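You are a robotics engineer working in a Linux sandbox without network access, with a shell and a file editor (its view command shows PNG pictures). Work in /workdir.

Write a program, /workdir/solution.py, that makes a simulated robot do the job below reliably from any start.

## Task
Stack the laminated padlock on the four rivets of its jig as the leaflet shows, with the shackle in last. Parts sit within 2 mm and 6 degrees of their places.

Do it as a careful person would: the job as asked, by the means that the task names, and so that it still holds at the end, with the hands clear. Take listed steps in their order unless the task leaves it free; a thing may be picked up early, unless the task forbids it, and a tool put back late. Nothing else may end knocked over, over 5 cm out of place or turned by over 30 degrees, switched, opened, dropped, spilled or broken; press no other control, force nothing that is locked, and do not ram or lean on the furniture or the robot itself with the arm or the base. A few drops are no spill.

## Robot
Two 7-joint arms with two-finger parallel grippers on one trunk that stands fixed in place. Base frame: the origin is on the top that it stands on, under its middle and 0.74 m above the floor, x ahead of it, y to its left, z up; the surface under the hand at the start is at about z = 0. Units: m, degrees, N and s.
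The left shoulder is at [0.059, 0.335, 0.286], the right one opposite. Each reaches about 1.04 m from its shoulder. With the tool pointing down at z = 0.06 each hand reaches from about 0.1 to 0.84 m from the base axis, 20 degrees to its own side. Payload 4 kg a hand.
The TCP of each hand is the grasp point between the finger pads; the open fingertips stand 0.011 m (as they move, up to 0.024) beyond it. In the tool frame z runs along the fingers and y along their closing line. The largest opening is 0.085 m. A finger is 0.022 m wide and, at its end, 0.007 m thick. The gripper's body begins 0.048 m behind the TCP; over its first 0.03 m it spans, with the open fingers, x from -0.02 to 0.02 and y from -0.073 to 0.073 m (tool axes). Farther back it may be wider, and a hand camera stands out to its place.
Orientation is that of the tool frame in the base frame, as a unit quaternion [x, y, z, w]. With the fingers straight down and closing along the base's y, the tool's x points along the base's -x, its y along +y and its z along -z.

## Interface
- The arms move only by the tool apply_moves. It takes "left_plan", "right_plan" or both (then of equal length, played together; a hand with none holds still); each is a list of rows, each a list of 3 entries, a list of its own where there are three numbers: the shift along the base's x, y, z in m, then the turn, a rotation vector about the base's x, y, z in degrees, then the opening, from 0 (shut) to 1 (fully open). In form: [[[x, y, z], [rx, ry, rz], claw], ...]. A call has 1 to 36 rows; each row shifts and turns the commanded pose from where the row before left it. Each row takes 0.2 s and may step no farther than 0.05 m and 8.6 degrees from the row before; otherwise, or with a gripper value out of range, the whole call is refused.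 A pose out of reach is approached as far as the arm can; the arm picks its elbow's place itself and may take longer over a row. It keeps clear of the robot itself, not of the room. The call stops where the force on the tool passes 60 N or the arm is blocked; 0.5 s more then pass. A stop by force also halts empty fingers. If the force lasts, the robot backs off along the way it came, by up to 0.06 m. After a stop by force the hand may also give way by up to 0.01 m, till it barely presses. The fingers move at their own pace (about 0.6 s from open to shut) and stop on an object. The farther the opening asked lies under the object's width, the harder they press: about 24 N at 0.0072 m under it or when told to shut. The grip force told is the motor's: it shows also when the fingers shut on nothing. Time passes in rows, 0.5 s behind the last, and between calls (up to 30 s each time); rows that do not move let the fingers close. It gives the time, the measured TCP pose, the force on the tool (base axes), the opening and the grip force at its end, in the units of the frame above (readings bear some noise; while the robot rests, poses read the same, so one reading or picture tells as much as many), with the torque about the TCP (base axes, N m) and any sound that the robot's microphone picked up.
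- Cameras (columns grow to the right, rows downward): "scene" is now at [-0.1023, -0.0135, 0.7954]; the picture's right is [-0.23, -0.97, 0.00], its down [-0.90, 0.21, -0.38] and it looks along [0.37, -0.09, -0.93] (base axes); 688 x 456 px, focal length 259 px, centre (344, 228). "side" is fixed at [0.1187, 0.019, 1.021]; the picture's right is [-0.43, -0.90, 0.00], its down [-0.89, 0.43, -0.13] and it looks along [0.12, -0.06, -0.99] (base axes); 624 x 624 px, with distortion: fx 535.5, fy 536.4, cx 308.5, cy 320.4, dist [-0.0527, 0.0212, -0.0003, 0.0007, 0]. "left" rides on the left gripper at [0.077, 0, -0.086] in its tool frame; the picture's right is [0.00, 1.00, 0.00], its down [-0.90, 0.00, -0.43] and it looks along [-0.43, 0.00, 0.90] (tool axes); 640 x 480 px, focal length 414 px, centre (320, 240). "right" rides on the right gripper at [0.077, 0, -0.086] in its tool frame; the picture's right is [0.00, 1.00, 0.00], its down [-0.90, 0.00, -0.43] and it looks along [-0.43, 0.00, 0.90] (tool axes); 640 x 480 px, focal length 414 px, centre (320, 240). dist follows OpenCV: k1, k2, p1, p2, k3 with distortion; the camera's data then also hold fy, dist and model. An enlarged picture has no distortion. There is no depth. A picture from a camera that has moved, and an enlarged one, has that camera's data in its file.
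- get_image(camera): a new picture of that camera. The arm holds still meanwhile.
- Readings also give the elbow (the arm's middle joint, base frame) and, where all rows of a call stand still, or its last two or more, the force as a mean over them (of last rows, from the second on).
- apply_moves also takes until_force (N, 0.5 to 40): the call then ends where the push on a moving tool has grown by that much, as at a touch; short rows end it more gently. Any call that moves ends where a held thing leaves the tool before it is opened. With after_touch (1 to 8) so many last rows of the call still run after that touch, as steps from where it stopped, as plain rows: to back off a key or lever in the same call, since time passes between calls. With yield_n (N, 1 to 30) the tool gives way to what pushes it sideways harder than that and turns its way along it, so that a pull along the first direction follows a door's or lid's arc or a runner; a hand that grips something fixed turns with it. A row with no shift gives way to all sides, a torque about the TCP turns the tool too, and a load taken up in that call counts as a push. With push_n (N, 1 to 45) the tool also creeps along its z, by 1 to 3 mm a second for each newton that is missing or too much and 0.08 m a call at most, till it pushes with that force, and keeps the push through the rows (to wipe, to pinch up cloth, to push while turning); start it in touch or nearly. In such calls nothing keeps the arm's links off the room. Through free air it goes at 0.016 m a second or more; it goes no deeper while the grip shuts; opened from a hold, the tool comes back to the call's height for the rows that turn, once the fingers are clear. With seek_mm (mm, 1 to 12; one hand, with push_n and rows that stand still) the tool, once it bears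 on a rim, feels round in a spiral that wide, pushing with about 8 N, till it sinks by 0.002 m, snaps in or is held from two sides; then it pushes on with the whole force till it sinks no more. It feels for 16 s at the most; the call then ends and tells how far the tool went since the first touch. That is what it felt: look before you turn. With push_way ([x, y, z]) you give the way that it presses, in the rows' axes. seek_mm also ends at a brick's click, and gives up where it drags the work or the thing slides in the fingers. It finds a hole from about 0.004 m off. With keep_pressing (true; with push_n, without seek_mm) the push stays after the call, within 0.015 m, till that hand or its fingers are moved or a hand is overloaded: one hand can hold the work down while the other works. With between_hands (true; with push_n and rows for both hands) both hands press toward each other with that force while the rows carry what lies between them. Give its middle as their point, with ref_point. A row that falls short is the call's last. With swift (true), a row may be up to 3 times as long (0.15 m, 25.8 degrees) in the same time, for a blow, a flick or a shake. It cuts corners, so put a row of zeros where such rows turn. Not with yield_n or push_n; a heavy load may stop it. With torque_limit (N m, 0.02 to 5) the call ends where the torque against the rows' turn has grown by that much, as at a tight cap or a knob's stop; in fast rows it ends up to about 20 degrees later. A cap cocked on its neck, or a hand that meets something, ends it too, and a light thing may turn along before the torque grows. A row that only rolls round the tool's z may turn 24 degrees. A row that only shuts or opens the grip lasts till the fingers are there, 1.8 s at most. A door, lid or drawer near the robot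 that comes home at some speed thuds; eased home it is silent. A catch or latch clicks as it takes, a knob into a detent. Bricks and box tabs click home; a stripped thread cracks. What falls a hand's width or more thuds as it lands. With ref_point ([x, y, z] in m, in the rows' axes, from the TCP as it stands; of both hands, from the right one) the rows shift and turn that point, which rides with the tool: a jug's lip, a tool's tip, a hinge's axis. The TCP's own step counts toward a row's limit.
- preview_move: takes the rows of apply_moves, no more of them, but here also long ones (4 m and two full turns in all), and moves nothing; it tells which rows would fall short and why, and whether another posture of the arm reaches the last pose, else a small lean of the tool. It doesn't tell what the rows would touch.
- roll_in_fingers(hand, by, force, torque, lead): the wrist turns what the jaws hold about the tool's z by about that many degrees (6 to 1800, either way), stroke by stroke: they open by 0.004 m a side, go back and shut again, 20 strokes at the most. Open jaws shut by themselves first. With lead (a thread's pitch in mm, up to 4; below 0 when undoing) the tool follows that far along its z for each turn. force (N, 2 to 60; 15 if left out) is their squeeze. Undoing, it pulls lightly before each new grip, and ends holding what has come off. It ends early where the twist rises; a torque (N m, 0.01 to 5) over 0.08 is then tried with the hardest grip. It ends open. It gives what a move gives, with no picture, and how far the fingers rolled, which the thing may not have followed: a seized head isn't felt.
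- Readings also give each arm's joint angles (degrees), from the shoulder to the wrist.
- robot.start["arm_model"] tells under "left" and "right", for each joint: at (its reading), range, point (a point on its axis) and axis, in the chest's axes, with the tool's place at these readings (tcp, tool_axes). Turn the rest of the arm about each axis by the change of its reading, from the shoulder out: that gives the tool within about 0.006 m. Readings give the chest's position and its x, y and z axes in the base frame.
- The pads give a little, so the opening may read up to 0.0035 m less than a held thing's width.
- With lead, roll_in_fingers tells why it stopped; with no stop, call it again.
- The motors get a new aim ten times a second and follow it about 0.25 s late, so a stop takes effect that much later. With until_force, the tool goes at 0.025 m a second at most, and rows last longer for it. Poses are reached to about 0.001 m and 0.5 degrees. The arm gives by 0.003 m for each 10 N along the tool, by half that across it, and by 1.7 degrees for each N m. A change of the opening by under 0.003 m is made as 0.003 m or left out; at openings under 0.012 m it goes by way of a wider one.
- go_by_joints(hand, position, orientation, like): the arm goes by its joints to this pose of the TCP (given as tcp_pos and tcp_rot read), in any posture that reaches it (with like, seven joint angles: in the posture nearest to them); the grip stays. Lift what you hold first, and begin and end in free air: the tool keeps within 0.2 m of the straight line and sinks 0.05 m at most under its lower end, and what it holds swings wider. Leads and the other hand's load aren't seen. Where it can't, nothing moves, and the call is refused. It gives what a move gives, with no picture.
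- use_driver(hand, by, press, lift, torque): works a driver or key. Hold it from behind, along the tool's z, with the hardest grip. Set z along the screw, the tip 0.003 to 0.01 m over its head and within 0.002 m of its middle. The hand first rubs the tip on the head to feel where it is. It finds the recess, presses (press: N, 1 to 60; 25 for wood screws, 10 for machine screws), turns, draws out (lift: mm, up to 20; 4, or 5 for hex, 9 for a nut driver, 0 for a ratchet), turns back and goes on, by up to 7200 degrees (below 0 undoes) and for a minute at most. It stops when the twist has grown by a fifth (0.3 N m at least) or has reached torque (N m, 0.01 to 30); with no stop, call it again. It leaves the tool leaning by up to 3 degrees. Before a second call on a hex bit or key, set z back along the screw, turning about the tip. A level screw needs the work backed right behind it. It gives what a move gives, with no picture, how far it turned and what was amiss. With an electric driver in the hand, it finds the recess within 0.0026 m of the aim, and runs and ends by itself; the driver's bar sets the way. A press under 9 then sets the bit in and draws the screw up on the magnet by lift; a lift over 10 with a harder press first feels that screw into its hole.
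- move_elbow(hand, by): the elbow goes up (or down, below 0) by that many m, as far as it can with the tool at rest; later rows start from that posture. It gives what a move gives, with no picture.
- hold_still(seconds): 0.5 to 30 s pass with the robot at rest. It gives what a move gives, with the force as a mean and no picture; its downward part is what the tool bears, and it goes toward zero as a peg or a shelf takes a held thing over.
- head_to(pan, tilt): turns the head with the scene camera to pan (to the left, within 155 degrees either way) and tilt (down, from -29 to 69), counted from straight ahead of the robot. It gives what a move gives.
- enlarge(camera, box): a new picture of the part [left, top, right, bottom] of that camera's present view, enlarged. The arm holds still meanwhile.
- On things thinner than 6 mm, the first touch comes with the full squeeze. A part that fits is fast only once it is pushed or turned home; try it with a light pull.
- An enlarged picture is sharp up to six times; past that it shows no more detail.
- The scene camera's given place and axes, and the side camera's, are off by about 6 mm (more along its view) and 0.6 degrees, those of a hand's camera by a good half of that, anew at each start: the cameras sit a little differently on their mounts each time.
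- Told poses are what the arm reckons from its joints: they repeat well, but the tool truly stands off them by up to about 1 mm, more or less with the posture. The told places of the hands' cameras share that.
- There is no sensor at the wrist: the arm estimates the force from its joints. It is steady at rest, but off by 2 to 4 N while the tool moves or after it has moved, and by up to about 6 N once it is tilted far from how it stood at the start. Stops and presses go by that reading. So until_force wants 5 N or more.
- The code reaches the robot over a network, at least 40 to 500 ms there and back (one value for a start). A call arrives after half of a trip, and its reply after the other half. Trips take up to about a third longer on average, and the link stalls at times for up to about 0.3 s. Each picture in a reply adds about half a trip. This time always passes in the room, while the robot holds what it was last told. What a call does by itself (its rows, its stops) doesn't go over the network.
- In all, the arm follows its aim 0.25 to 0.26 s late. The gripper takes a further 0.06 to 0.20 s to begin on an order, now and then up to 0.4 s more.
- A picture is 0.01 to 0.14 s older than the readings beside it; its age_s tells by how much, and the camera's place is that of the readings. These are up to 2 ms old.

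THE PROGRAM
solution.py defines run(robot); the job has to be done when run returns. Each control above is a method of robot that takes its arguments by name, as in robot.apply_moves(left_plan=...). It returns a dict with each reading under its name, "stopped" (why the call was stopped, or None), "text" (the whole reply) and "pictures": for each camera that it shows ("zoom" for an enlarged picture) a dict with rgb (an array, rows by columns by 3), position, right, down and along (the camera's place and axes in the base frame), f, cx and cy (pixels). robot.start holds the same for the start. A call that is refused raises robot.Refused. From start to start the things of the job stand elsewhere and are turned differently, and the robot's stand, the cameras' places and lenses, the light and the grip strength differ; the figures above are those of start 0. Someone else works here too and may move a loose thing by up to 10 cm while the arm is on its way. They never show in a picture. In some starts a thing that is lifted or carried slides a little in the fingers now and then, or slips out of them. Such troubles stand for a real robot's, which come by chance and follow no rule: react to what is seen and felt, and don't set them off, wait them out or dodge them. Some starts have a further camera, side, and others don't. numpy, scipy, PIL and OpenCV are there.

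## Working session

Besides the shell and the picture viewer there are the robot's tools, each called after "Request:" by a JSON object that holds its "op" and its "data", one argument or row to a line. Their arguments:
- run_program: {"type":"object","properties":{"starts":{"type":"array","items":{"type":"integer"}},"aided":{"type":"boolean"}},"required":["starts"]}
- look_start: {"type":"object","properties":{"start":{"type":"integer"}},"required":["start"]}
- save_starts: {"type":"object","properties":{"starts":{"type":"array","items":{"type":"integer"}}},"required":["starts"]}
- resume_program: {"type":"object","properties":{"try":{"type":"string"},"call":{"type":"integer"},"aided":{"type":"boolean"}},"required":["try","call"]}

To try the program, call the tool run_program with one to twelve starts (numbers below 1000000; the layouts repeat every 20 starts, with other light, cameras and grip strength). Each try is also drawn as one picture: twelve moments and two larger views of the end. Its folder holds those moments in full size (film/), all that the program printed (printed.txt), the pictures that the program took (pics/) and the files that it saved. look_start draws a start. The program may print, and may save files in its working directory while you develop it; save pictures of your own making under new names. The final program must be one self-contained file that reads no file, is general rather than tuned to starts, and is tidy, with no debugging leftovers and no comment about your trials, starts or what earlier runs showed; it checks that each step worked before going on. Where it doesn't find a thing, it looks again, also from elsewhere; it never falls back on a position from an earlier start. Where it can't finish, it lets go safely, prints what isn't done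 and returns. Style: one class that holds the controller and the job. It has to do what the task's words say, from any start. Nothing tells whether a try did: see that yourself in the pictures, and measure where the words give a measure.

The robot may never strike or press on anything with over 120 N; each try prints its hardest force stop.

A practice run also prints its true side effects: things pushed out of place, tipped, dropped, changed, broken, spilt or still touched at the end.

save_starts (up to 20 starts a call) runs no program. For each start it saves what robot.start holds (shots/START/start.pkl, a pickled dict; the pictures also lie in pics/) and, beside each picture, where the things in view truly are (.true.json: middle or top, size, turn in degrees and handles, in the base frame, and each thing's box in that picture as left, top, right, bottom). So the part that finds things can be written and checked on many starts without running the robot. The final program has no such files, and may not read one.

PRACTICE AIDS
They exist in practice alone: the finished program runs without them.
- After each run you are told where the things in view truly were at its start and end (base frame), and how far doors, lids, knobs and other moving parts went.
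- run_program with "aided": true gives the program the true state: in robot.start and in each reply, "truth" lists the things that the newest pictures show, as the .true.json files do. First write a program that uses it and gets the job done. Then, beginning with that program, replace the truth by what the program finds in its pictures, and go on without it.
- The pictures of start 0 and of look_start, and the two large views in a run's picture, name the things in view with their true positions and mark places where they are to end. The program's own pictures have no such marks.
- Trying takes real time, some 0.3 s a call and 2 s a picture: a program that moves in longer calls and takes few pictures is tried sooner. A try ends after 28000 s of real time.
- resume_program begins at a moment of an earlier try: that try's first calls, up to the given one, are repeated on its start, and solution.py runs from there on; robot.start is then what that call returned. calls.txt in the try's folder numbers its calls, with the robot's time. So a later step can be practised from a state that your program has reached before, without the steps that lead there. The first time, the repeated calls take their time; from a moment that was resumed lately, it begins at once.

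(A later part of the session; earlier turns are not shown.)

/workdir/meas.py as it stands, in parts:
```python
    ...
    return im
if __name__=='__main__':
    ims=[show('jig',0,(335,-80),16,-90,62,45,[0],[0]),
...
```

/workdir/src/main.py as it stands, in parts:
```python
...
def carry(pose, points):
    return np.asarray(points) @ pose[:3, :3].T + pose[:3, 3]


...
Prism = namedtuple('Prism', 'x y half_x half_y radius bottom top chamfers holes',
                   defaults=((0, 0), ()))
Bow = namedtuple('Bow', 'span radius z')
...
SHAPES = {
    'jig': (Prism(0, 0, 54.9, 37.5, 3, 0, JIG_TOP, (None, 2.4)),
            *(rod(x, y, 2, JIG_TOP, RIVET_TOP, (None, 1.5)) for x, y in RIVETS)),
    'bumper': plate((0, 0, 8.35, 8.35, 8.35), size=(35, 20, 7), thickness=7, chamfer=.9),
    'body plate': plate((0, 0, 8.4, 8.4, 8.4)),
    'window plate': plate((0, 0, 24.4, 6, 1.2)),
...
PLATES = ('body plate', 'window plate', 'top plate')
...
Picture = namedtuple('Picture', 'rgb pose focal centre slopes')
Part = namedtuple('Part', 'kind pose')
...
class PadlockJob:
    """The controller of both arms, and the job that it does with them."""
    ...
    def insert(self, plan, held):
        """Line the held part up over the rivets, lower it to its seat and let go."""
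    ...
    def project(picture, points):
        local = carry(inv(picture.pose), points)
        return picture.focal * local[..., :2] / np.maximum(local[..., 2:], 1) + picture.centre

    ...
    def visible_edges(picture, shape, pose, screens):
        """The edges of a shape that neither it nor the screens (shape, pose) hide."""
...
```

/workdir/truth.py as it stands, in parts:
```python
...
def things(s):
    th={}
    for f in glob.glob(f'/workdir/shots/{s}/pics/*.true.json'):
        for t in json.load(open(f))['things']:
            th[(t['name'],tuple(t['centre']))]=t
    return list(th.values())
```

```bash
cd /workdir && sed -n 780,1100p src/main.py; cat src/dev.py; cat mk.sh
```

```text
            self.change_to(hand)
            self.set_jaws(hand, FULL_OPENING)
            self.travel(hand, pose)
            self.scan(hand)

    def scan(self, hand):
        """Add to what is known whatever missing things the hand's camera shows."""
        picture = self.look(hand)
        if len(self.mount_errors[hand]) < 2:
            self.calibrate(hand, picture)
            picture = picture._replace(pose=self.tool[hand] @ self.mount(hand))
        own = self.cover(picture, [carry(self.tool[hand], skin((piece,), 15.))
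                                   for piece in fingers(self.opening[hand])], 12)
        colours = self.colours(picture.rgb, ~own)
        paper = self.find_leaflet(picture, colours['white'] & ~own)
        for look in LOOKS:
            if not any(kind in self.missing() for kind in look.kinds):
                continue
            known = self.loose + [Part('jig', self.jig)] * (self.jig is not None)
            taken = self.cover(picture, [carry(p.pose, skin(SHAPES[p.kind])) for p in known], 3)
            failures = 0
            for spot, yaw in self.spots(picture, colours[look.colour] & ~(own | paper | taken), look):
                part = self.identify(hand, look, spot, yaw, picture, own)
                if part is None:
                    failures += 1
                elif part.kind == 'jig':
                    self.jig = part.pose
                else:
                    self.loose.append(part)
                if failures == 3 or not any(kind in self.missing() for kind in look.kinds):
                    break

    @staticmethod
    def colours(rgb, valid):
        """Masks of the colours that matter, judged against the green table."""
        logs = np.log(cv2.GaussianBlur(rgb.astype(np.float32), (0, 0), .8) + 4)
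        redness = (logs[..., 0] - logs[..., 1])[valid]
        logs -= np.median(logs[valid][redness <= np.percentile(redness, 25)], axis=0)
        red, yellow, light = logs[..., 0] - logs[..., 1], logs[..., 1] - logs[..., 2], logs.mean(2)
        grey = (yellow - .73 * red < -.11) & (red < .3) & (yellow > -.4)
        golden = (yellow - red > .1) & (red > .07)
        return {'blue': yellow < -.4, 'red': red > .65, 'yellow': golden, 'grey': grey,
                'metal': grey | golden | ((light > .45) & (red < .25)),
                'white': (red > .05) & (red < .25) & (yellow < .1) & (light > 0)}

    def cover(self, picture, clouds, grow):
        """The mask of a picture that clouds of points cover, grown by some pixels."""
        mask = np.zeros(picture.rgb.shape[:2], np.uint8)
        for cloud in clouds:
            hull = cv2.convexHull(np.clip(self.project(picture, cloud), -5e3, 5e3).astype(np.int32))
            cv2.fillConvexPoly(mask, hull, 1)
        return cv2.dilate(mask, np.ones((2 * grow + 1,) * 2, np.uint8)) > 0

    def from_above(self, picture, mask, height):
        """A mask cast on a level plane over the workplace, and that plane's points."""
        x, y = np.meshgrid(np.arange(100, 630, 1.5), np.arange(-580, 580, 1.5), indexing='ij')
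        points = np.dstack([x, y, np.full_like(x, height)])
        pixels = self.project(picture, points).astype(np.float32)
        return cv2.remap(mask.astype(np.float32), pixels, None, cv2.INTER_LINEAR), points

    def find_leaflet(self, picture, white):
        """Place the leaflet by the lower edge of the large white sheet; gives its mask."""
        seen, points = self.from_above(picture, white, 0)
        sheet = cv2.morphologyEx((seen > .5).astype(np.uint8), cv2.MORPH_CLOSE, np.ones((3, 3)))
        _, labels, sizes, middles = cv2.connectedComponentsWithStats(sheet)
        large = [i for i in range(1, len(sizes)) if points[labels == i][:, 0].max() > 600
                 and sizes[i, cv2.CC_STAT_AREA] > 600 and abs(points[0, int(middles[i, 0]), 1]) < 450]
        if not large:
            return np.zeros_like(white)
        paper = points[np.isin(labels, large)]
        self.paper = np.vstack([self.paper, paper[:, :2]])
        fronts = []
        for yaw in np.arange(-15, 15.1, .5):
            x, y = (self.paper @ turn('z', yaw)[:2, :2]).T
            front = np.percentile(x, .1)
            fronts.append((np.count_nonzero(x < front + 6), yaw, front, y[x < front + 10]))
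        _, yaw, front, y = max(fronts, key=lambda option: option[0])
        self.leaflet = turn('z', yaw) @ shift(front, (y.min() + y.max()) / 2) @ turn('y', -LEAFLET_SLOPE)
        return self.cover(picture, [paper], 4)

    def spots(self, picture, mask, look):
        """Yield the places and yaws at which a mask is most like the footprint of a thing."""
        seen, points = self.from_above(picture, mask, look.height)
        part = Part(look.kinds[0], look.rests[0])
        middle = self.middle(part)
        axis = np.arange(-54, 55) * 1.5
        grid = np.stack(np.meshgrid(axis, axis, indexing='ij'), -1)
        cloud = carry(part.pose, skin(SHAPES[part.kind]))
        column = np.linspace(cloud[:, 2].min(), cloud[:, 2].max(), 25)
        away = np.min([distance(SHAPES[part.kind], carry(inv(part.pose), np.dstack(
            [grid + middle[:2], np.full(grid.shape[:2], z)]))) for z in column], axis=0)
        margin = min(3 + np.ptp(column) / 3, 10)
        inside, round_it = away < .3, (away > margin) & (away < margin + 5)
        footprint = (inside / inside.sum() - round_it / round_it.sum()).astype(np.float32)
        yaws = np.arange(0, 180 if part.pose is UPRIGHT else 360, 10)
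        scores = np.array([cv2.filter2D(seen, -1, cv2.warpAffine(
            footprint, cv2.getRotationMatrix2D((54, 54), float(yaw), 1), footprint.shape)) for yaw in yaws])
        best, apart = scores.max(0), np.ptp(cloud[:, :2], axis=0).min() * .5 + 15
        while best.max() > .35:
            row, col = np.unravel_index(best.argmax(), best.shape)
            yield points[row, col], yaws[scores[:, row, col].argmax()]
            best[norm(points - points[row, col], axis=2) < apart] = 0

    def identify(self, hand, look, spot, yaw, overview, own):
        """Take a close look at a spot; gives the part that lies there, or None."""
        several = len(look.rests) > 1 or look.kinds == ('shackle',)
        yaws = np.arange(0, 360, 15) if len(look.rests) > 1 else yaw + np.array([0, -5, 5, -10, 10][:3 + 2 * several])
        guesses = []
        for rest, angle in product(look.rests, yaws):
            part = Part(look.kinds[0], turn('z', angle) @ rest)
            if len(look.rests) == 1 or (angle < 180 and part.kind == 'bar') or rest is not UPRIGHT and part.kind == 'core' or angle == 0:
                level = 0 if part.kind == 'jig' else LEVELS[1]
                guesses.append(shift(*spot[:2] - self.middle(part)[:2], level - self.lowest(part)) @ part.pose)
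        cloud = np.vstack([carry(guess, skin(SHAPES[look.kinds[0]])) for guess in guesses[::3]])
        pixels = self.project(overview, cloud)
        if pixels.min() < 0 or (pixels > (639, 479)).any() or (self.cover(overview, [cloud], 0) & own).sum() > 200:
            return None
        picture = self.look(hand, cloud, 16)
        part, score = self.recognise(picture, look.kinds, guesses, 10, [])
        known = self.loose + [Part('jig', self.jig)] * (self.jig is not None)
        if score < .45 or any(norm(self.middle(part) - self.middle(other)) < 12 for other in known):
            return None
        return part

    def inspect(self, hand, part):
        """Measure a part anew from close by; gives None if it is not there."""
        picture = self.look(hand, carry(part.pose, skin(SHAPES[part.kind])), 20)
        pivot = shift(*self.middle(part))
        guesses = [shift(z=z) @ pivot @ turn('z', yaw) @ inv(pivot) @ part.pose
                   for z, yaw in product((0, -8, 8), (0, -5, 5))]
        kinds = PLATES if part.kind in PLATES else (part.kind,)
        part, score = self.recognise(picture, kinds, guesses, 12, [self.own_fingers(hand)])
        return part if score > .45 else None

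    def recognise(self, picture, kinds, guesses, reach, screens):
        """The part, of one of these kinds and at rest near a guess, that fits a picture best."""
        fits = [(*self.locate(picture, SHAPES[kind], guesses, reach, (8, 8, 8, 4, 4, 8), screens), kind)
                for kind in kinds]
        pose, score, kind = max(fits, key=lambda fit: fit[1])
        # Most likely it rests squarely on one of the levels.
        axis = np.abs(pose[2, :3]).argmax()
        up = pose[:3, axis] * np.sign(pose[2, axis])
        pivot = shift(*self.middle(Part(kind, pose)))
        square = nudge(pivot, np.r_[0, 0, 0, np.degrees(np.cross(up, (0, 0, 1)))]) @ inv(pivot) @ pose
        lowest = self.lowest(Part(kind, square))
        rested = []
        for level in LEVELS[np.argsort(np.abs(LEVELS - lowest))[:2]]:
            ray = self.middle(Part(kind, square)) - picture.pose[:3, 3]
            guess = shift(*ray * (level - lowest) / ray[2]) @ square
            rested.append(self.fit(picture, SHAPES[kind], guess, (5, 5, .15, .05, .05, 5), screens))
        resting, merit = max(rested, key=lambda fit: fit[1])
        return (Part(kind, resting), merit) if merit > score - .1 else (Part(kind, pose), score)

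    # --------------------------------------------------------- measuring things

    def mount(self, hand):
        return nudge(MOUNT, np.mean(self.mount_errors[hand] or [np.zeros(6)], axis=0))

    def calibrate(self, hand, picture):
        """Measure where the camera truly sits from how it sees the finger pads."""
        pose, score = self.locate(picture._replace(pose=MOUNT), pad_edges(self.opening[hand]),
                                  [shift(z=z) for z in range(-12, 13, 3)], 12, (10, 10, 10, 1, 1, 1))
        if score > .7:
            self.mount_errors[hand].append(gap(inv(pose) @ MOUNT, MOUNT))

    def measure(self, hand, kind, held):
        """Measure the jig and the held part in one picture; gives the part's pose in the tool."""
        cloud = np.vstack([carry(self.tool[hand] @ held, skin(SHAPES[kind])),
                           carry(self.jig, skin(SHAPES['jig']))])
        picture = self.look(hand, cloud, 6)
        near = picture._replace(pose=self.mount(hand))
        screens = [(fingers(self.opening[hand]), np.eye(4))]
        pivot = shift(*carry(held, (0, 0, HOLDS[kind].height)))
        best = (None, .5)
        for pitches in ((0,), (-8, 8, -16, 16, -25, 25, -35, 35)):
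            guesses = [shift(z=z) @ pivot @ turn('y', pitch) @ inv(pivot) @ held
                       for z, pitch in product((0, -4, 4), pitches)]
            found = self.locate(near, SHAPES[kind], guesses, 7, (4, 2, 4, 1.5, 5, 1.5), screens)
            best = max(best, found, key=lambda fit: fit[1])
            if best[1] > .75:
                break
        held = best[0]
        if held is not None:
            screens = [self.own_fingers(hand), self.stack_screen(), (SHAPES[kind], self.tool[hand] @ held)]
            pose, score = self.locate(picture, SHAPES['jig'], [self.jig], 4, (3, 3, .3, .05, .05, 1), screens)
            if score > .3:
                self.jig = shift(*pose[:3, 3]) @ turn('z', np.degrees(np.arctan2(pose[1, 0], pose[0, 0])))
        return held

    def own_fingers(self, hand):
        return fingers(self.opening[hand]), self.tool[hand]

    def stack_screen(self):
        """What is stacked so far, a little shrunk, as a shape and its pose."""
        return (Prism(0, 0, 32, 17, 4, 0, self.stack_top() - 1.3),), self.jig

    def look(self, hand, points=None, margin=0.):
        """A picture from a hand's camera, enlarged on some points if they are given."""
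        if points is None:
            reply = self.robot.get_image(camera=hand)
        else:
            start = self.robot.start['pictures'][hand]
            whole = Picture(None, self.tool[hand] @ self.mount(hand), start['f'],
                            np.array([start['cx'], start['cy']]), None)
            pixels, size = self.project(whole, points), np.array(start['rgb'].shape[1::-1])
            spread = np.ptp(pixels, axis=0) + 2 * margin * self.scale(whole, points.mean(0))
            half = size / 2 * np.clip((spread / size).max(), 1 / 6, 1)
            middle = np.clip((pixels.min(0) + pixels.max(0)) / 2, half, size - half)
            box = np.r_[np.ceil(middle - half), np.floor(middle + half)]
            reply = self.robot.enlarge(camera=hand, box=box.astype(int).tolist())
        shot = reply['pictures'][hand if points is None else 'zoom']
        told = shift(*np.multiply(shot['position'], 1000))
        told[:3, :3] = Rotation.from_matrix(np.c_[shot['right'], shot['down'], shot['along']]).as_matrix()
        self.tool[hand] = told @ inv(MOUNT)
        return Picture(shot['rgb'], self.tool[hand] @ self.mount(hand), shot['f'],
                       np.array([shot['cx'], shot['cy']]) - .5, {})

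    # ------------------------------------------------ fitting shapes to pictures

    @staticmethod
    def project(picture, points):
        local = carry(inv(picture.pose), points)
        return picture.focal * local[..., :2] / np.maximum(local[..., 2:], 1) + picture.centre

    @staticmethod
    def scale(picture, point):
        """Pixels to the mm at a point."""
        return picture.focal / norm(point - picture.pose[:3, 3])

    @staticmethod
    def visible_edges(picture, shape, pose, screens):
        """The edges of a shape that neither it nor the screens (shape, pose) hide."""
        eye = picture.pose[:3, 3]
        points, tangents = edges(shape, carry(inv(pose), eye))
        seen = ~hidden(points, carry(inv(pose), eye), shape, -.45, 75)
        for screen, place in screens:
            seen &= ~hidden(carry(inv(place) @ pose, points), carry(inv(place), eye), screen, .6, 170)
        return points[seen], tangents[seen]

    def edge_pixels(self, picture, pose, points, tangents):
        """Where edge points fall in a picture, and the directions across them."""
        pixels = self.project(picture, carry(pose, points))
        along = unit(self.project(picture, carry(pose, points + .1 * tangents)) - pixels)
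        return pixels, np.c_[-along[:, 1], along[:, 0]]

    @staticmethod
    def contrast(picture, blur, pixels, across):
        """How strong an edge of the given direction is at each pixel, against the grain."""
        blur = max(round(2 * blur) / 2, 1)
        if blur not in picture.slopes:
            dy, dx = np.gradient(cv2.GaussianBlur(picture.rgb.astype(np.float32), (0, 0), blur), axis=(0, 1))
            tensor = np.dstack([(dx * dx).sum(2), (dx * dy).sum(2), (dy * dy).sum(2)])
            picture.slopes[blur] = tensor / (np.median(tensor[..., 0] + tensor[..., 2]) + .02)
        xx, xy, yy = cv2.split(cv2.remap(picture.slopes[blur], pixels.astype(np.float32), None, cv2.INTER_LINEAR))
        x, y = across[:, :1], across[:, 1:]
        power = np.maximum(xx * x * x + 2 * xy * x * y + yy * y * y, 0)
        return np.maximum(np.sqrt(power) - .7 * np.sqrt(np.maximum(xx + yy - power, 0)), 0)

    def locate(self, picture, shape, guesses, reach, doubt, screens=()):
        """Slide each guess over the picture, fit the likeliest; gives the best pose and score."""
        axis = np.arange(-int(reach / .8), int(reach / .8) + 1) * .8
        slides = np.stack(np.meshgrid(axis, axis), -1).reshape(-1, 2)
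        ranked = []
        for guess in guesses:
            points, tangents = self.visible_edges(picture, shape, guess, screens)
            if len(points) > 20:
                every = len(points) // 100 + 1
                pixels, across = self.edge_pixels(picture, guess, points[::every], tangents[::every])
                scale = self.scale(picture, guess[:3, 3])
                strength = self.contrast(picture, .5 * scale, pixels[:, None] + scale * slides, across)
                merit = (strength / (strength + 4)).mean(0)
                ranked.append((merit.max(), shift(*picture.pose[:3, :2] @ slides[merit.argmax()]) @ guess))
        ranked.sort(key=lambda option: -option[0])
        fits = [self.fit(picture, shape, guess, doubt, screens) for _, guess in ranked[:2 + len(ranked) // 8]]
        return max(fits, key=lambda fit: fit[1], default=(guesses[0], 0))

    def fit(self, picture, shape, guess, doubt, screens):
        """Draw a guess, uncertain by doubt on each axis, onto the edges in a picture.

        Gives the pose, and as its score the share of the modelled edges that were found.
        """
        pose, firmness = guess, np.array(doubt, float) ** -2
        for index, reach in enumerate((2, 1.4, 1, .7, .7, .5, .5)):
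            if index in (0, 3):
                points, tangents = self.visible_edges(picture, shape, pose, screens)
                if len(points) < 20:
                    return guess, 0
            scale = self.scale(picture, pose[:3, 3])
            pixels, across = self.edge_pixels(picture, pose, points, tangents)
            offsets, weights = self.nearest_edges(picture, pixels, across, reach, scale)
            effect = np.transpose([
                ((self.project(picture, carry(nudge(pose, .01 * axis), points)) - pixels) * across).sum(1)
                for axis in np.eye(6)]) / (.01 * scale)
            step = np.zeros(6)
            for _ in range(4):
                trust = weights / (1 + ((offsets - effect @ step) / (.3 * reach)) ** 2) ** 2 / .4 ** 2
                step = np.linalg.solve(effect.T @ (effect * trust[:, None]) + np.diag(firmness),
                                       effect.T @ (trust * offsets) + firmness * gap(guess, pose))
            pose = nudge(pose, step)
        return pose, (weights * np.exp(-((offsets - effect @ step) / .35) ** 2)).mean()

    def nearest_edges(self, picture, pixels, across, reach, scale):
        """How many mm across each pixel the likeliest edge lies, and how clear it is."""
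        line = np.linspace(-1, 1, 25) * (reach * scale + 1.5)
        strength = self.contrast(picture, scale * min(.2, reach / 3),
                                 pixels[:, None] + across[:, None] * line[:, None], across)
        before, at, after = strength[:, :-2], strength[:, 1:-1], strength[:, 2:]
        merit = (at >= before) * (at > after) * np.sqrt(at) * np.exp(-1.5 * (line[1:-1] / line[-1]) ** 2)
        best = np.arange(len(merit)), merit.argmax(1)
        before, at, after = before[best], at[best], after[best]
        between = np.clip(.5 * (before - after) / np.minimum(before - 2 * at + after, -1e-6), -.5, .5)
        offsets = (line[1:-1][best[1]] + (line[1] - line[0]) * between) / scale
        return offsets, np.clip((at - 1) / 3, 0, 1) * (merit[best] > 0)


def run(robot):
    PadlockJob(robot).run()


# ---- development tracing (not part of the final program)
import pickle as _pk, time as _time
np.set_printoptions(precision=1, suppress=True, linewidth=200)
_log = open('trace.txt', 'w'); _n = [0]
def _p(*a): print(*a, file=_log, flush=True)
def _ps(T):
    if T is None: return 'None'
    return str(np.r_[T[:3, 3], Rotation.from_matrix(T[:3, :3]).as_euler('ZYX', degrees=True)])
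def _wrap(name, after):
    f = getattr(PadlockJob, name)
    def g(self, *a, **k):
        r = f(self, *a, **k); after(self, r, *a, **k); return r
    setattr(PadlockJob, name, g)
_read = PadlockJob.read
def _rd(self, reply):
    self._r = reply; _read(self, reply)
PadlockJob.read = _rd
def _look(self, pic, hand, points=None, margin=0):
    _n[0] += 1; self._pic = _n[0]
    st = {k: v for k, v in self.__dict__.items() if k not in ('robot', '_r', 'paper')}
    st['loose'] = [tuple(p) for p in self.loose]; st['setbacks'] = Counter()
    cv2.imwrite(f'p{_n[0]:03d}.png', pic.rgb[:, :, ::-1])
    _pk.dump(dict(pose=pic.pose, focal=pic.focal, centre=pic.centre, hand=hand, state=st, calls=[]), open(f'p{_n[0]:03d}.pkl', 'wb'))
_wrap('look', _look)
def _loc(self, r, picture, shape, guesses, reach, doubt, screens=()):
    kind = next((k for k, v in SHAPES.items() if v is shape), 'pads')
    f = f'p{self._pic:03d}.pkl'; d = _pk.load(open(f, 'rb'))
    d['calls'].append(dict(kind=kind, cam=picture.pose, guesses=guesses, reach=reach, doubt=doubt, screens=[([tuple(p[:8]) + (tuple(map(tuple, p.holes)),) if isinstance(p, Prism) else tuple(p) for p in s], T) for s, T in screens], result=r))
    _pk.dump(d, open(f, 'wb'))
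    _p(f'      locate p{self._pic} {kind} {r[1]:.2f} {_ps(r[0])} d0 {gap(r[0], guesses[0])}')
_wrap('locate', _loc)
_wrap('recognise', lambda s, r, *a: _p(f'    recognise p{s._pic} {r[0].kind} {r[1]:.2f} {_ps(r[0].pose)}'))
_wrap('identify', lambda s, r, h, look, spot, yaw, *a: _p(f'   identify {look.kinds[0]} {spot} {yaw} -> {r and r.kind}'))
_wrap('scan', lambda s, r, h: _p(f'  scan {h} {s.tool[h][:3, 3]} missing {dict(s.missing())} leaflet {_ps(s.leaflet)} mount {np.array(s.mount_errors[h]).round(2).tolist()}'))
_wrap('in_reach', lambda s, r, p: _p(f'  plan {p.part.kind} {p.part.pose[:3, 3]} {p.hand} {tuple(p.grip)} cost {p.cost:.1f} final {p.final} yaw {s.polar(p.hand, s.grasp(p.part, p.grip))[3]:.0f}>{s.polar(p.hand, p.goal @ inv(p.part.pose) @ s.grasp(p.part, p.grip))[3]:.0f} ok {r}'))
def _mv(s, r, h, poses, steps=45, touch=None):
    q = s._r
    if not r or touch or q.get('sound'):
        _p(f'    move {h} t={q["clock"]} {"ok" if r else "SHORT"} {gap(s.tool[h], poses[-1])} F {q[h + "_ft_force"]} w {s.opening[h]:.1f} {(q["stopped"] or "")[:110]} {q.get("sound") or ""} {"" if r or touch else s.joints[h]}')
_wrap('move', _mv)
for _name in ('pick', 'measure'): _wrap(_name, lambda s, r, *a, _name=_name: _p(f'  {_name} {_ps(r)} w {s.opening[s.working]:.1f} jig {_ps(s.jig)}'))
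for _name in ('lower', 'insert', 'confirm', 'set_down', 'straighten'): _wrap(_name, lambda s, r, *a, _name=_name: _p(f'  {_name} {r}'))
def _add(s, r, kind, seat):
    _p(f'ADD {kind} {seat} {r} t={s._r["clock"]} cpu={_time.process_time():.0f}')
    if not r: print('retry', kind, seat, end='; ')
_wrap('add', _add)
cd /workdir; cat src/main.py src/dev.py > solution.py; python3 -m py_compile solution.py
```

```bash
cd /workdir && sh mk.sh && python3 - <<'E'
import truth
for t in truth.things(0): print(t)
E
cat truth.py; ls runs/014*/ | head -30
```

```text
{'name': 'blue bumper', 'centre': [0.244, -0.286, 0.021], 'size': [0.07, 0.04, 0.007], 'yaw': -80.0, 'tilt': 0, 'foot_top_z': [0.017, 0.024]}
{'name': 'silver body plate', 'centre': [0.223, 0.083, 0.019], 'size': [0.064, 0.034, 0.004], 'yaw': -95.0, 'tilt': 0, 'foot_top_z': [0.017, 0.021]}
{'name': 'silver body plate', 'centre': [0.375, 0.165, 0.019], 'size': [0.064, 0.034, 0.004], 'yaw': -95.0, 'tilt': 0, 'foot_top_z': [0.017, 0.021]}
{'name': 'silver body plate', 'centre': [0.239, 0.271, 0.019], 'size': [0.064, 0.034, 0.004], 'yaw': -95.0, 'tilt': 0, 'foot_top_z': [0.017, 0.021]}
{'name': 'silver body plate', 'centre': [0.295, 0.077, 0.019], 'size': [0.064, 0.034, 0.004], 'yaw': -95.0, 'tilt': 0, 'foot_top_z': [0.017, 0.021]}
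{'name': 'silver body plate', 'centre': [0.303, 0.171, 0.019], 'size': [0.064, 0.034, 0.004], 'yaw': -95.0, 'tilt': 0, 'foot_top_z': [0.017, 0.021]}
{'name': 'black window plate', 'centre': [0.367, 0.071, 0.019], 'size': [0.064, 0.034, 0.004], 'yaw': -95.0, 'tilt': 0, 'foot_top_z': [0.017, 0.021]}
{'name': 'black window plate', 'centre': [0.311, 0.265, 0.019], 'size': [0.064, 0.034, 0.004], 'yaw': -95.0, 'tilt': 0, 'foot_top_z': [0.017, 0.021]}
{'name': 'black window plate', 'centre': [0.315, -0.274, 0.019], 'size': [0.064, 0.034, 0.004], 'yaw': -80.0, 'tilt': 0, 'foot_top_z': [0.017, 0.021]}
{'name': 'gold top plate', 'centre': [0.231, 0.177, 0.019], 'size': [0.064, 0.034, 0.004], 'yaw': -95.0, 'tilt': 0, 'foot_top_z': [0.017, 0.021]}
{'name': 'gold top plate', 'centre': [0.383, 0.258, 0.019], 'size': [0.064, 0.034, 0.004], 'yaw': -95.0, 'tilt': 0, 'foot_top_z': [0.017, 0.021]}
{'name': 'brass lock core', 'centre': [0.229, -0.159, 0.017], 'size': [0.016, 0.016, 0.034], 'yaw': 17.0, 'tilt': 0, 'foot_top_z': [0.0, 0.034]}
{'name': 'red locking bar', 'centre': [0.351, -0.331, 0.015], 'size': [0.027, 0.011, 0.012], 'yaw': 85.0, 'tilt': 0, 'foot_top_z': [0.009, 0.021]}
{'name': 'loose shackle', 'centre': [0.392, -0.297, 0.045], 'size': [0.05, 0.01, 0.073], 'yaw': -80.0, 'tilt': 0, 'foot_top_z': [0.009, 0.082]}
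{'name': 'laminated padlock leaflet', 'centre': [0.569, -0.091, 0.133], 'size': [0.42, 0.193, 0.265], 'yaw': -90.0, 'tilt': 0, 'foot_top_z': [0.0, 0.265], 'box': [0, 60, 234, 444]}
{'name': 'plate board', 'centre': [0.303, 0.171, 0.009], 'size': [0.264, 0.23, 0.017], 'yaw': -95.0, 'tilt': 0, 'foot_top_z': [0.0, 0.017]}
import json,glob,pickle,numpy as np
def things(s):
    th={}
    for f in glob.glob(f'/workdir/shots/{s}/pics/*.true.json'):
        for t in json.load(open(f))['things']:
            th[(t['name'],tuple(t['centre']))]=t
    return list(th.values())
runs/014_start25/:
000_survey.pkl
000_survey.png
001_survey.pkl
001_survey.png
002_survey.pkl
002_survey.png
003_survey.pkl
003_survey.png
calls.txt
film
film.png
pics
printed.txt
solution.py

runs/014_start44/:
000_survey.pkl
000_survey.png
001_survey.pkl
001_survey.png
002_survey.pkl
002_survey.png
003_survey.pkl
003_survey.png
calls.txt
film
film.png
pics
printed.txt
```

Request:
{"op": "run_program", "data": {
  "starts": [0],
  "aided": true
}}

```text
start 0: the program ran to its end; ended at 264 s after 132 calls; force stops 0; side effects: none; picture: runs/015_start0/film.png
truly, at the start (base frame, m): blue bumper middle [0.244, -0.286, 0.021], turned -80.0 degrees; silver body plate middle [0.223, 0.083, 0.019], turned -95.0 degrees; silver body plate middle [0.375, 0.165, 0.019], turned -95.0 degrees; silver body plate middle [0.239, 0.271, 0.019], turned -95.0 degrees; silver body plate middle [0.295, 0.077, 0.019], turned -95.0 degrees; silver body plate middle [0.303, 0.171, 0.019], turned -95.0 degrees; black window plate middle [0.367, 0.071, 0.019], turned -95.0 degrees; black window plate middle [0.311, 0.265, 0.019], turned -95.0 degrees; black window plate middle [0.315,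 -0.274, 0.019], turned -80.0 degrees; gold top plate middle [0.231, 0.177, 0.019], turned -95.0 degrees; gold top plate middle [0.383, 0.258, 0.019], turned -95.0 degrees; brass lock core middle [0.229, -0.159, 0.017], turned 17.0 degrees; red locking bar middle [0.351, -0.331, 0.015], turned 85.0 degrees; loose shackle middle [0.392, -0.297, 0.045], turned -80.0 degrees; laminated padlock leaflet middle [0.569, -0.091, 0.133], turned -90.0 degrees; plate board middle [0.303, 0.171, 0.009], turned -95.0 degrees
truly, at the end (base frame, m): blue bumper middle [0.335, -0.08, 0.02], turned -90.0 degrees; silver body plate middle [0.223, 0.083, 0.019], turned -95.0 degrees; silver body plate middle [0.375, 0.165, 0.019], turned -95.0 degrees; silver body plate middle [0.239, 0.271, 0.019], turned -95.0 degrees; silver body plate middle [0.295, 0.077, 0.019], turned -95.0 degrees; silver body plate middle [0.303, 0.171, 0.019], turned -95.0 degrees; black window plate middle [0.367, 0.071, 0.019], turned -95.0 degrees; black window plate middle [0.311, 0.265, 0.019], turned -95.0 degrees; black window plate middle [0.315, -0.274, 0.019], turned -80.0 degrees; gold top plate middle [0.231, 0.177, 0.019], turned -95.0 degrees; gold top plate middle [0.383, 0.258, 0.019], turned -95.0 degrees; brass lock core middle [0.229, -0.159, 0.017], turned 17.0 degrees; red locking bar middle [0.351, -0.331, 0.015], turned 85.0 degrees; loose shackle middle [0.392, -0.297, 0.045], turned -80.0 degrees; padlock parts board middle [0.321, -0.309, 0.012], turned -80.0 degrees; plate board middle [0.303, 0.171, 0.009], turned -95.0 degrees
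retry bumper 16; Stopped: no bumper was found. Not stacked: bumper, body plate, body plate, body plate, body plate, body plate, core, window plate, bar, window plate, window plate, top plate, top plate, shackle
```

```bash
cd /workdir && cut -c1-220 runs/015_start0/trace.txt | grep -v "locate" | head -90
```

```text
  straighten True
  straighten True
    recognise p2 jig 0.20 [339.  160.2   0.   -4.9   0.   -0. ]
   identify jig [338.5 167.   16. ] 0 -> None
    recognise p3 jig 0.23 [277.6 269.1   9.   -4.9   0.    0. ]
   identify jig [274.  267.5  16. ] 0 -> None
    recognise p4 body plate 0.72 [238.8 270.8  17.   85.1  -0.   -0. ]
   identify body plate [238.  270.5  15. ] 90 -> body plate
    recognise p5 body plate 0.86 [374.1 164.7  17.   85.1  -0.   -0. ]
   identify body plate [374.5 162.5  15. ] 90 -> body plate
    recognise p6 body plate 0.83 [302.4 170.9  17.   85.1  -0.    0. ]
   identify body plate [301.  168.5  15. ] 90 -> body plate
    recognise p7 top plate 0.82 [230.7 177.   16.9  85.1  -0.   -0. ]
   identify body plate [229. 176.  15.] 90 -> top plate
    recognise p8 top plate 0.71 [382.1 258.5  17.   85.2   0.    0. ]
   identify body plate [383.5 257.   15. ] 90 -> top plate
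    recognise p9 window plate 0.79 [310.5 264.5  17.   85.1  -0.    0. ]
   identify body plate [310.  264.5  15. ] 90 -> window plate
    recognise p10 window plate 0.79 [366.2  70.9  17.   85.   -0.   -0. ]
   identify body plate [367.  68.  15.] 90 -> window plate
   identify body plate [295.   75.5  15. ] 90 -> None
    recognise p11 body plate 0.08 [ 92.5 328.8   9.   87.7   0.    0. ]
   identify body plate [100.  333.5  15. ] 90 -> None
    recognise p12 body plate 0.22 [297.9 118.   17.   85.1   0.    0. ]
   identify body plate [296.5 113.   15. ] 90 -> None
    recognise p13 shackle 0.14 [299.8 118.   17.  123.1  -0.    0. ]
   identify shackle [305.5 119.   74. ] 130 -> None
    recognise p14 shackle 0.05 [138.5 309.4  17.   47.5  -0.    0. ]
   identify shackle [130.  315.5  74. ] 60 -> None
    recognise p15 shackle 0.04 [144.6 342.2  17.  108.3   0.   -0. ]
   identify shackle [133. 335.  74.] 100 -> None
  scan left [365.7 357.6 338.5] missing {'bumper': 1, 'body plate': 2, 'core': 1, 'window plate': 1, 'bar': 1, 'shackle': 1, 'jig': 1} leaflet [473.   34.2   0.    0.5 -63.    0. ] mount [[-0.49, -2.29, -1.86, 0.02, 0.1,
    recognise p17 jig 0.73 [334.4 -81.   -3.3  90.    0.4   0.3]
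   identify jig [335.5 -79.   16. ] 90 -> jig
    recognise p18 body plate 0.66 [220.4  83.4   9.   85.    0.   -0. ]
   identify body plate [221.5  83.   15. ] 90 -> body plate
    recognise p19 body plate 0.69 [293.5  77.    9.   85.3   0.   -0. ]
   identify body plate [293.5  77.   15. ] 90 -> body plate
    recognise p20 top plate 0.74 [ 314.3 -273.6   17.   100.    -0.    -0. ]
   identify body plate [ 314.5 -277.    15. ] 100 -> top plate
   identify body plate [119.5 314.   15. ] 0 -> None
    recognise p21 core 0.85 [ 229.  -159.5   -0.    -0.    -0.    -0. ]
   identify core [ 230.5 -157.    17. ] 0 -> core
    recognise p22 shackle 0.03 [126.4 271.   17.   59.3   0.   -0. ]
   identify shackle [127. 278.  74.] 50 -> None
   identify shackle [596.5  83.   74. ] 110 -> None
    recognise p23 shackle 0.03 [106.9 275.6   9.   34.5   0.    0. ]
   identify shackle [109.  267.5  74. ] 30 -> None
  scan left [377.5 105.6 339.7] missing {'bumper': 1, 'window plate': 1, 'bar': 1, 'shackle': 1} leaflet [473.4 -62.5   0.    0.5 -63.    0. ] mount [[-0.49, -2.29, -1.86, 0.02, 0.1, 0.48], [-0.53, -2.34, -1.85, -0.0, 0.
    recognise p25 bumper 0.82 [ 244.8 -286.6   17.   100.1    0.     0. ]
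   identify bumper [ 244. -286.   17.] 100 -> bumper
    recognise p26 top plate 0.09 [  89.5 -331.7   -0.    92.1   -0.     0. ]
   identify body plate [ 100.  -329.5   15. ] 90 -> None
    recognise p27 bar 0.94 [ 352.1 -331.3    9.    85.6    0.     0. ]
   identify bar [ 352. -331.   12.] 90 -> bar
    recognise p28 shackle 0.18 [ 585.6 -206.2   17.   101.    -0.     0. ]
   identify shackle [ 599.5 -200.5   74. ] 110 -> None
   identify shackle [ 601. -280.   74.] 100 -> None
    recognise p29 shackle 0.77 [ 392.4 -296.7    9.    99.5   -0.    -0. ]
   identify shackle [ 392.5 -293.5   74. ] 100 -> shackle
  scan right [ 365.4 -357.7  338.9] missing {'window plate': 1} leaflet [473.  -90.3   0.    0.5 -63.    0. ] mount [[0.27, -1.81, -4.97, 0.01, 0.03, -0.12]]
   identify body plate [ 104.5 -316.    15. ] 80 -> None
  scan right [ 377.3 -105.4  339.3] missing {'window plate': 1} leaflet [473.2 -91.1   0.    0.5 -63.    0. ] mount [[0.27, -1.81, -4.97, 0.01, 0.03, -0.12], [0.17, -1.67, -4.97, 0.08, 0.08, -0.09]]
  plan bumper [ 244.8 -286.6   17. ] left (180, 70, 0) cost 3.9 final True yaw 190>180 ok True
    recognise p31 bumper 0.93 [ 243.5 -286.1   16.9  100.1   -0.    -0. ]
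    move left t=50.3 ok [ 0.1 -0.1 -1.  -0.1  0.1  0.2] F [0.4, -2.7, 0.0] w 81.2   
  pick [  0.   -0.   16.3 -90.    0.  180. ] w 70.0 jig [334.4 -81.   -3.3  90.    0.4   0.3]
  measure [  -0.5   -0.    15.3  -89.8    0.2 -179.9] w 70.0 jig [333.8 -80.1  -2.9  90.1   0.    0. ]
    move left t=63.7 SHORT [-0.1 -0.1  5.5  0.2  0.1 -0.1] F [0.6, -0.6, -0.2] w 70.0 stopped in row 32 (left hand): the force on the tool changed by as much as was asked; the commanded pose now l  
    move left t=65.0 SHORT [-0.  -0.3  5.8  0.  -0.2 -0. ] F [-0.5, -0.9, 0.2] w 70.0 stopped in row 3 (left hand): the force on the tool changed by as much as was asked; the commanded pose now li  
  lower False
  measure [  -0.5   -0.    15.3  -89.8    0.2 -179.9] w 70.0 jig [333.9 -79.9  -2.9  90.1   0.    0. ]
    move left t=74.2 SHORT [-0.  -0.5  5.6  0.  -0.2  0.1] F [-0.1, -1.0, 0.4] w 70.0 stopped in row 31 (left hand): the force on the tool changed by as much as was asked; the commanded pose now l  
    move left t=75.5 SHORT [-0.  -0.5  5.4  0.2 -0.  -0.1] F [0.4, -0.7, -0.2] w 70.0 stopped in row 3 (left hand): the force on the tool changed by as much as was asked; the commanded pose now li  
  lower False
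  measure [  -0.5   -0.    15.3  -89.8    0.2 -179.9] w 70.0 jig [334.  -80.1  -2.8  90.1   0.    0. ]
    move left t=84.6 SHORT [ 0.3  0.   5.5  0.1  0.1 -0. ] F [0.9, -1.8, -0.8] w 70.0 stopped in row 31 (left hand): the force on the tool changed by as much as was asked; the commanded pose now l  
    move left t=85.8 SHORT [ 0.4  0.   5.5  0.1  0.1 -0. ] F [0.7, -1.1, 0.1] w 70.0 stopped in row 3 (left hand): the force on the tool changed by as much as was asked; the commanded pose now li  
  lower False
  measure [  -0.5   -0.    15.3  -89.8    0.2 -179.9] w 70.0 jig [334.  -80.2  -2.7  90.1   0.    0. ]
    move left t=95.0 SHORT [ 0.1 -0.   5.3  0.1  0.1 -0. ] F [0.2, -0.1, 0.2] w 70.0 stopped in row 32 (left hand): the force on the tool changed by as much as was asked; the commanded pose now l  
    move left t=96.3 SHORT [ 0.3 -0.3  5.2  0.2  0.1 -0. ] F [-0.1, -0.8, -0.1] w 70.0 stopped in row 3 (left hand): the force on the tool changed by as much as was asked; the commanded pose now li  
  lower False
  measure [  -0.5   -0.    15.3  -89.8    0.2 -180. ] w 70.0 jig [334.  -80.2  -2.6  90.2   0.    0. ]
    move left t=105.7 SHORT [-0.3  0.2  5.3  0.1  0.   0.1] F [0.0, -1.0, -0.2] w 70.0 stopped in row 31 (left hand): the force on the tool changed by as much as was asked; the commanded pose now l  
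    move left t=106.9 SHORT [-0.1  0.1  5.3  0.1  0.   0.1] F [-0.4, -0.8, 0.2] w 70.0 stopped in row 3 (left hand): the force on the tool changed by as much as was asked; the commanded pose now li  
  lower False
  measure [  -0.5   -0.    15.3  -89.8    0.2 -180. ] w 70.0 jig [333.9 -80.2  -2.5  90.3   0.    0. ]
    move left t=116.1 SHORT [ 0.2  0.1  5.7 -0.3 -0.2  0. ] F [-0.1, -1.3, 0.2] w 70.0 stopped in row 31 (left hand): the force on the tool changed by as much as was asked; the commanded pose now l  
    move left t=117.4 SHORT [ 0.3 -0.   5.5 -0.  -0.2  0. ] F [0.1, -0.7, -0.2] w 70.0 stopped in row 3 (left hand): the force on the tool changed by as much as was asked; the commanded pose now li  
```

View /workdir/runs/015_start0/film.png

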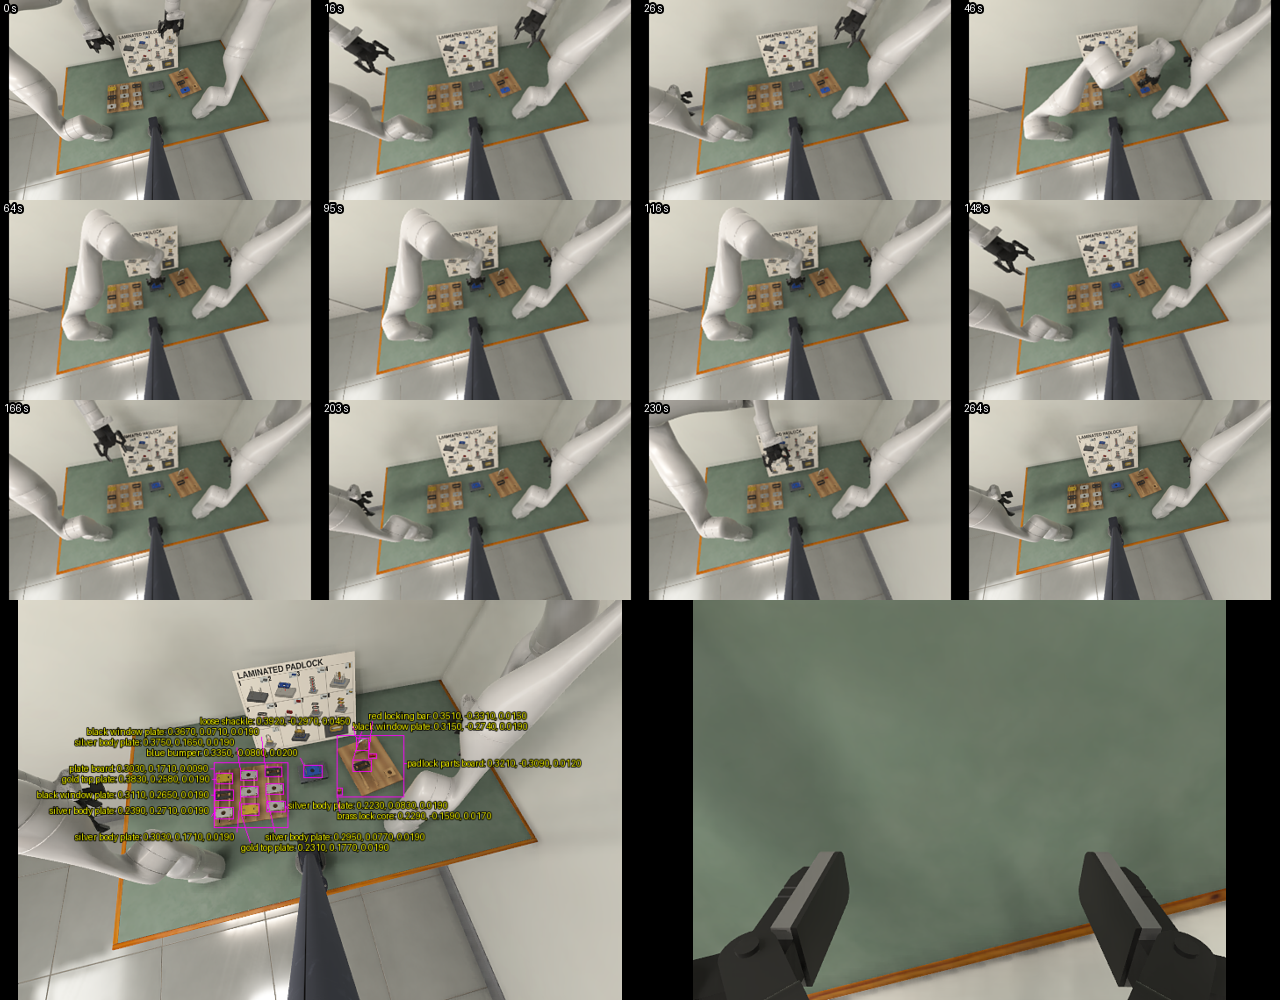

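```bash
cd /workdir && cat > rp.py <<'E'
"""offline replay helpers"""
import sys,pickle,cv2,numpy as np,importlib
sys.path.insert(0,'/workdir/src')
import main as M
from main import *
np.set_printoptions(precision=2,suppress=True,linewidth=200)
def ps(T): return np.r_[T[:3,3],Rotation.from_matrix(T[:3,:3]).as_euler('ZYX',degrees=True)]
def load(run,n):
    d=pickle.load(open(f'{run}/p{n:03d}.pkl','rb'))
    rgb=cv2.imread(f'{run}/p{n:03d}.png')[:,:,::-1].copy()
    job=PadlockJob.__new__(PadlockJob); job.__dict__.update(d['state'])
    job.loose=[Part(*p) for p in job.loose]; job.paper=np.empty((0,2))
    return job,Picture(rgb,d['pose'],d['focal'],d['centre'],{}),d
def unscreen(sc):
    out=[]
    for s,T in sc:
        out.append((tuple(Prism(*p[:8],tuple(Prism(*h) for h in p[8])) if len(p)==9 else Bow(*p) for p in s),T))
    return out
def draw(job,pic,shape,pose,screens=(),img=None,col=(0,255,0)):
    img=pic.rgb[:,:,::-1].copy() if img is None else img
    p,t=job.visible_edges(pic,shape,pose,screens)
    for u in job.project(pic,carry(pose,p)):
        cv2.circle(img,tuple(int(round(v)) for v in u),1,col,-1)
    return img
def show(run,ns,out='/tmp/o.png',cols=3,w=520):
    ims=[]
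    for n in ns:
        job,pic,d=load(run,n); img=pic.rgb[:,:,::-1].copy(); best={}
        for c in d['calls']:
            k='plate' if c['kind'] in PLATES else c['kind']
            if k not in best or c['result'][1]>best[k]['result'][1]: best[k]=c
        txt=f'p{n}'
        for i,c in enumerate(best.values()):
            if c['kind']=='pads': continue
            draw(job,pic._replace(pose=c['cam']),SHAPES[c['kind']],c['result'][0],unscreen(c['screens']),img,[(0,255,0),(255,0,255),(0,255,255)][i%3])
            txt+=f" {c['kind']} {c['result'][1]:.2f}"
        cv2.putText(img,txt,(5,22),0,.7,(255,255,255),4);cv2.putText(img,txt,(5,22),0,.7,(0,0,0),2)
        ims.append(cv2.resize(img,(w,w*3//4),interpolation=cv2.INTER_AREA))
    cols=min(cols,len(ims))
    while len(ims)%cols: ims.append(0*ims[0])
    cv2.imwrite(out,np.vstack([np.hstack(ims[i:i+cols]) for i in range(0,len(ims),cols)]))
if __name__=='__main__':
    show(sys.argv[1],[int(a) for a in sys.argv[2:]])
E
grep -E "locate p(17|18|19|20|4|8|32|33) " runs/015_start0/trace.txt | cut -c1-170; python3 rp.py runs/015_start0 17 18 20 4 8 32
```

```text
      locate p4 body plate 0.73 [237.7 270.2  13.   85.6   2.1  -2.7] d0 [-0.3 -0.3  4.  -2.2 -2.6 -4.4]
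      locate p4 window plate 0.52 [237.8 270.2  13.   85.6   2.   -2.8] d0 [-0.2 -0.3  4.  -2.1 -2.7 -4.4]
      locate p4 top plate 0.61 [237.8 270.2  13.   85.6   2.   -2.8] d0 [-0.2 -0.3  4.  -2.1 -2.7 -4.4]
      locate p8 body plate 0.66 [382.5 257.6  12.   84.9   3.7   3.4] d0 [-1.   0.6  3.  -3.6  3.5 -5.2]
      locate p8 window plate 0.56 [383.  257.    9.2  84.8   5.5  -2.1] d0 [-0.5  0.   0.2 -5.6 -1.8 -5.1]
      locate p8 top plate 0.79 [382.5 257.5  11.9  85.    3.7   2.9] d0 [-1.   0.5  2.9 -3.6  3.  -5.1]
      locate p17 jig 0.73 [334.4 -81.   -3.3  90.    0.4   0.3] d0 [-1.1 -2.  -3.3 -0.4  0.3  0. ]
      locate p18 body plate 0.71 [222.   83.6  13.8  85.3   0.6  -2.9] d0 [ 0.5  0.6  4.8 -0.7 -2.9 -4.7]
      locate p18 window plate 0.51 [222.1  83.7  14.1  85.2   0.4  -3. ] d0 [ 0.6  0.7  5.1 -0.5 -3.  -4.8]
      locate p18 top plate 0.59 [222.1  83.7  14.1  85.2   0.4  -3. ] d0 [ 0.6  0.7  5.1 -0.6 -3.  -4.8]
      locate p19 body plate 0.78 [294.4  77.4  14.   85.2   0.6  -5.1] d0 [ 0.9  0.4  5.  -0.8 -5.1 -4.8]
      locate p19 window plate 0.56 [294.4  77.4  14.1  85.2   0.8  -5.2] d0 [ 0.9  0.4  5.1 -1.  -5.1 -4.8]
      locate p19 top plate 0.66 [294.4  77.4  14.1  85.2   0.7  -5.2] d0 [ 0.9  0.4  5.1 -1.  -5.1 -4.8]
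      locate p20 body plate 0.57 [ 313.6 -280.6    9.9   99.6   -1.6   -0. ] d0 [-0.9 -3.6  0.9  1.5  0.2 -0.4]
      locate p20 window plate 0.59 [ 313.3 -282.9    6.4  100.1    0.8   -0.1] d0 [-1.2 -5.9 -2.6 -0.7 -0.2  0.1]
      locate p20 top plate 0.71 [ 313.5 -279.1   10.4  100.2    1.1   -0.2] d0 [-1.  -2.1  1.4 -1.  -0.4  0.2]
      locate p32 bumper 0.94 [  -0.5   -0.    15.3  -89.8    0.2 -179.9] d0 [-0.5 -0.  -0.9  0.2 -0.1  0.2]
      locate p32 jig 0.69 [333.8 -80.1  -2.9  90.1   0.4   0.3] d0 [-0.6  0.9  0.4  0.  -0.   0.1]
      locate p33 bumper 0.90 [  -0.5   -0.    15.3  -89.8    0.2 -179.9] d0 [-0.  0.  0.  0. -0.  0.]
      locate p33 jig 0.73 [333.9 -79.9  -2.9  90.1   0.    0. ] d0 [ 0.1  0.2  0.1 -0.   0.  -0.1]
```

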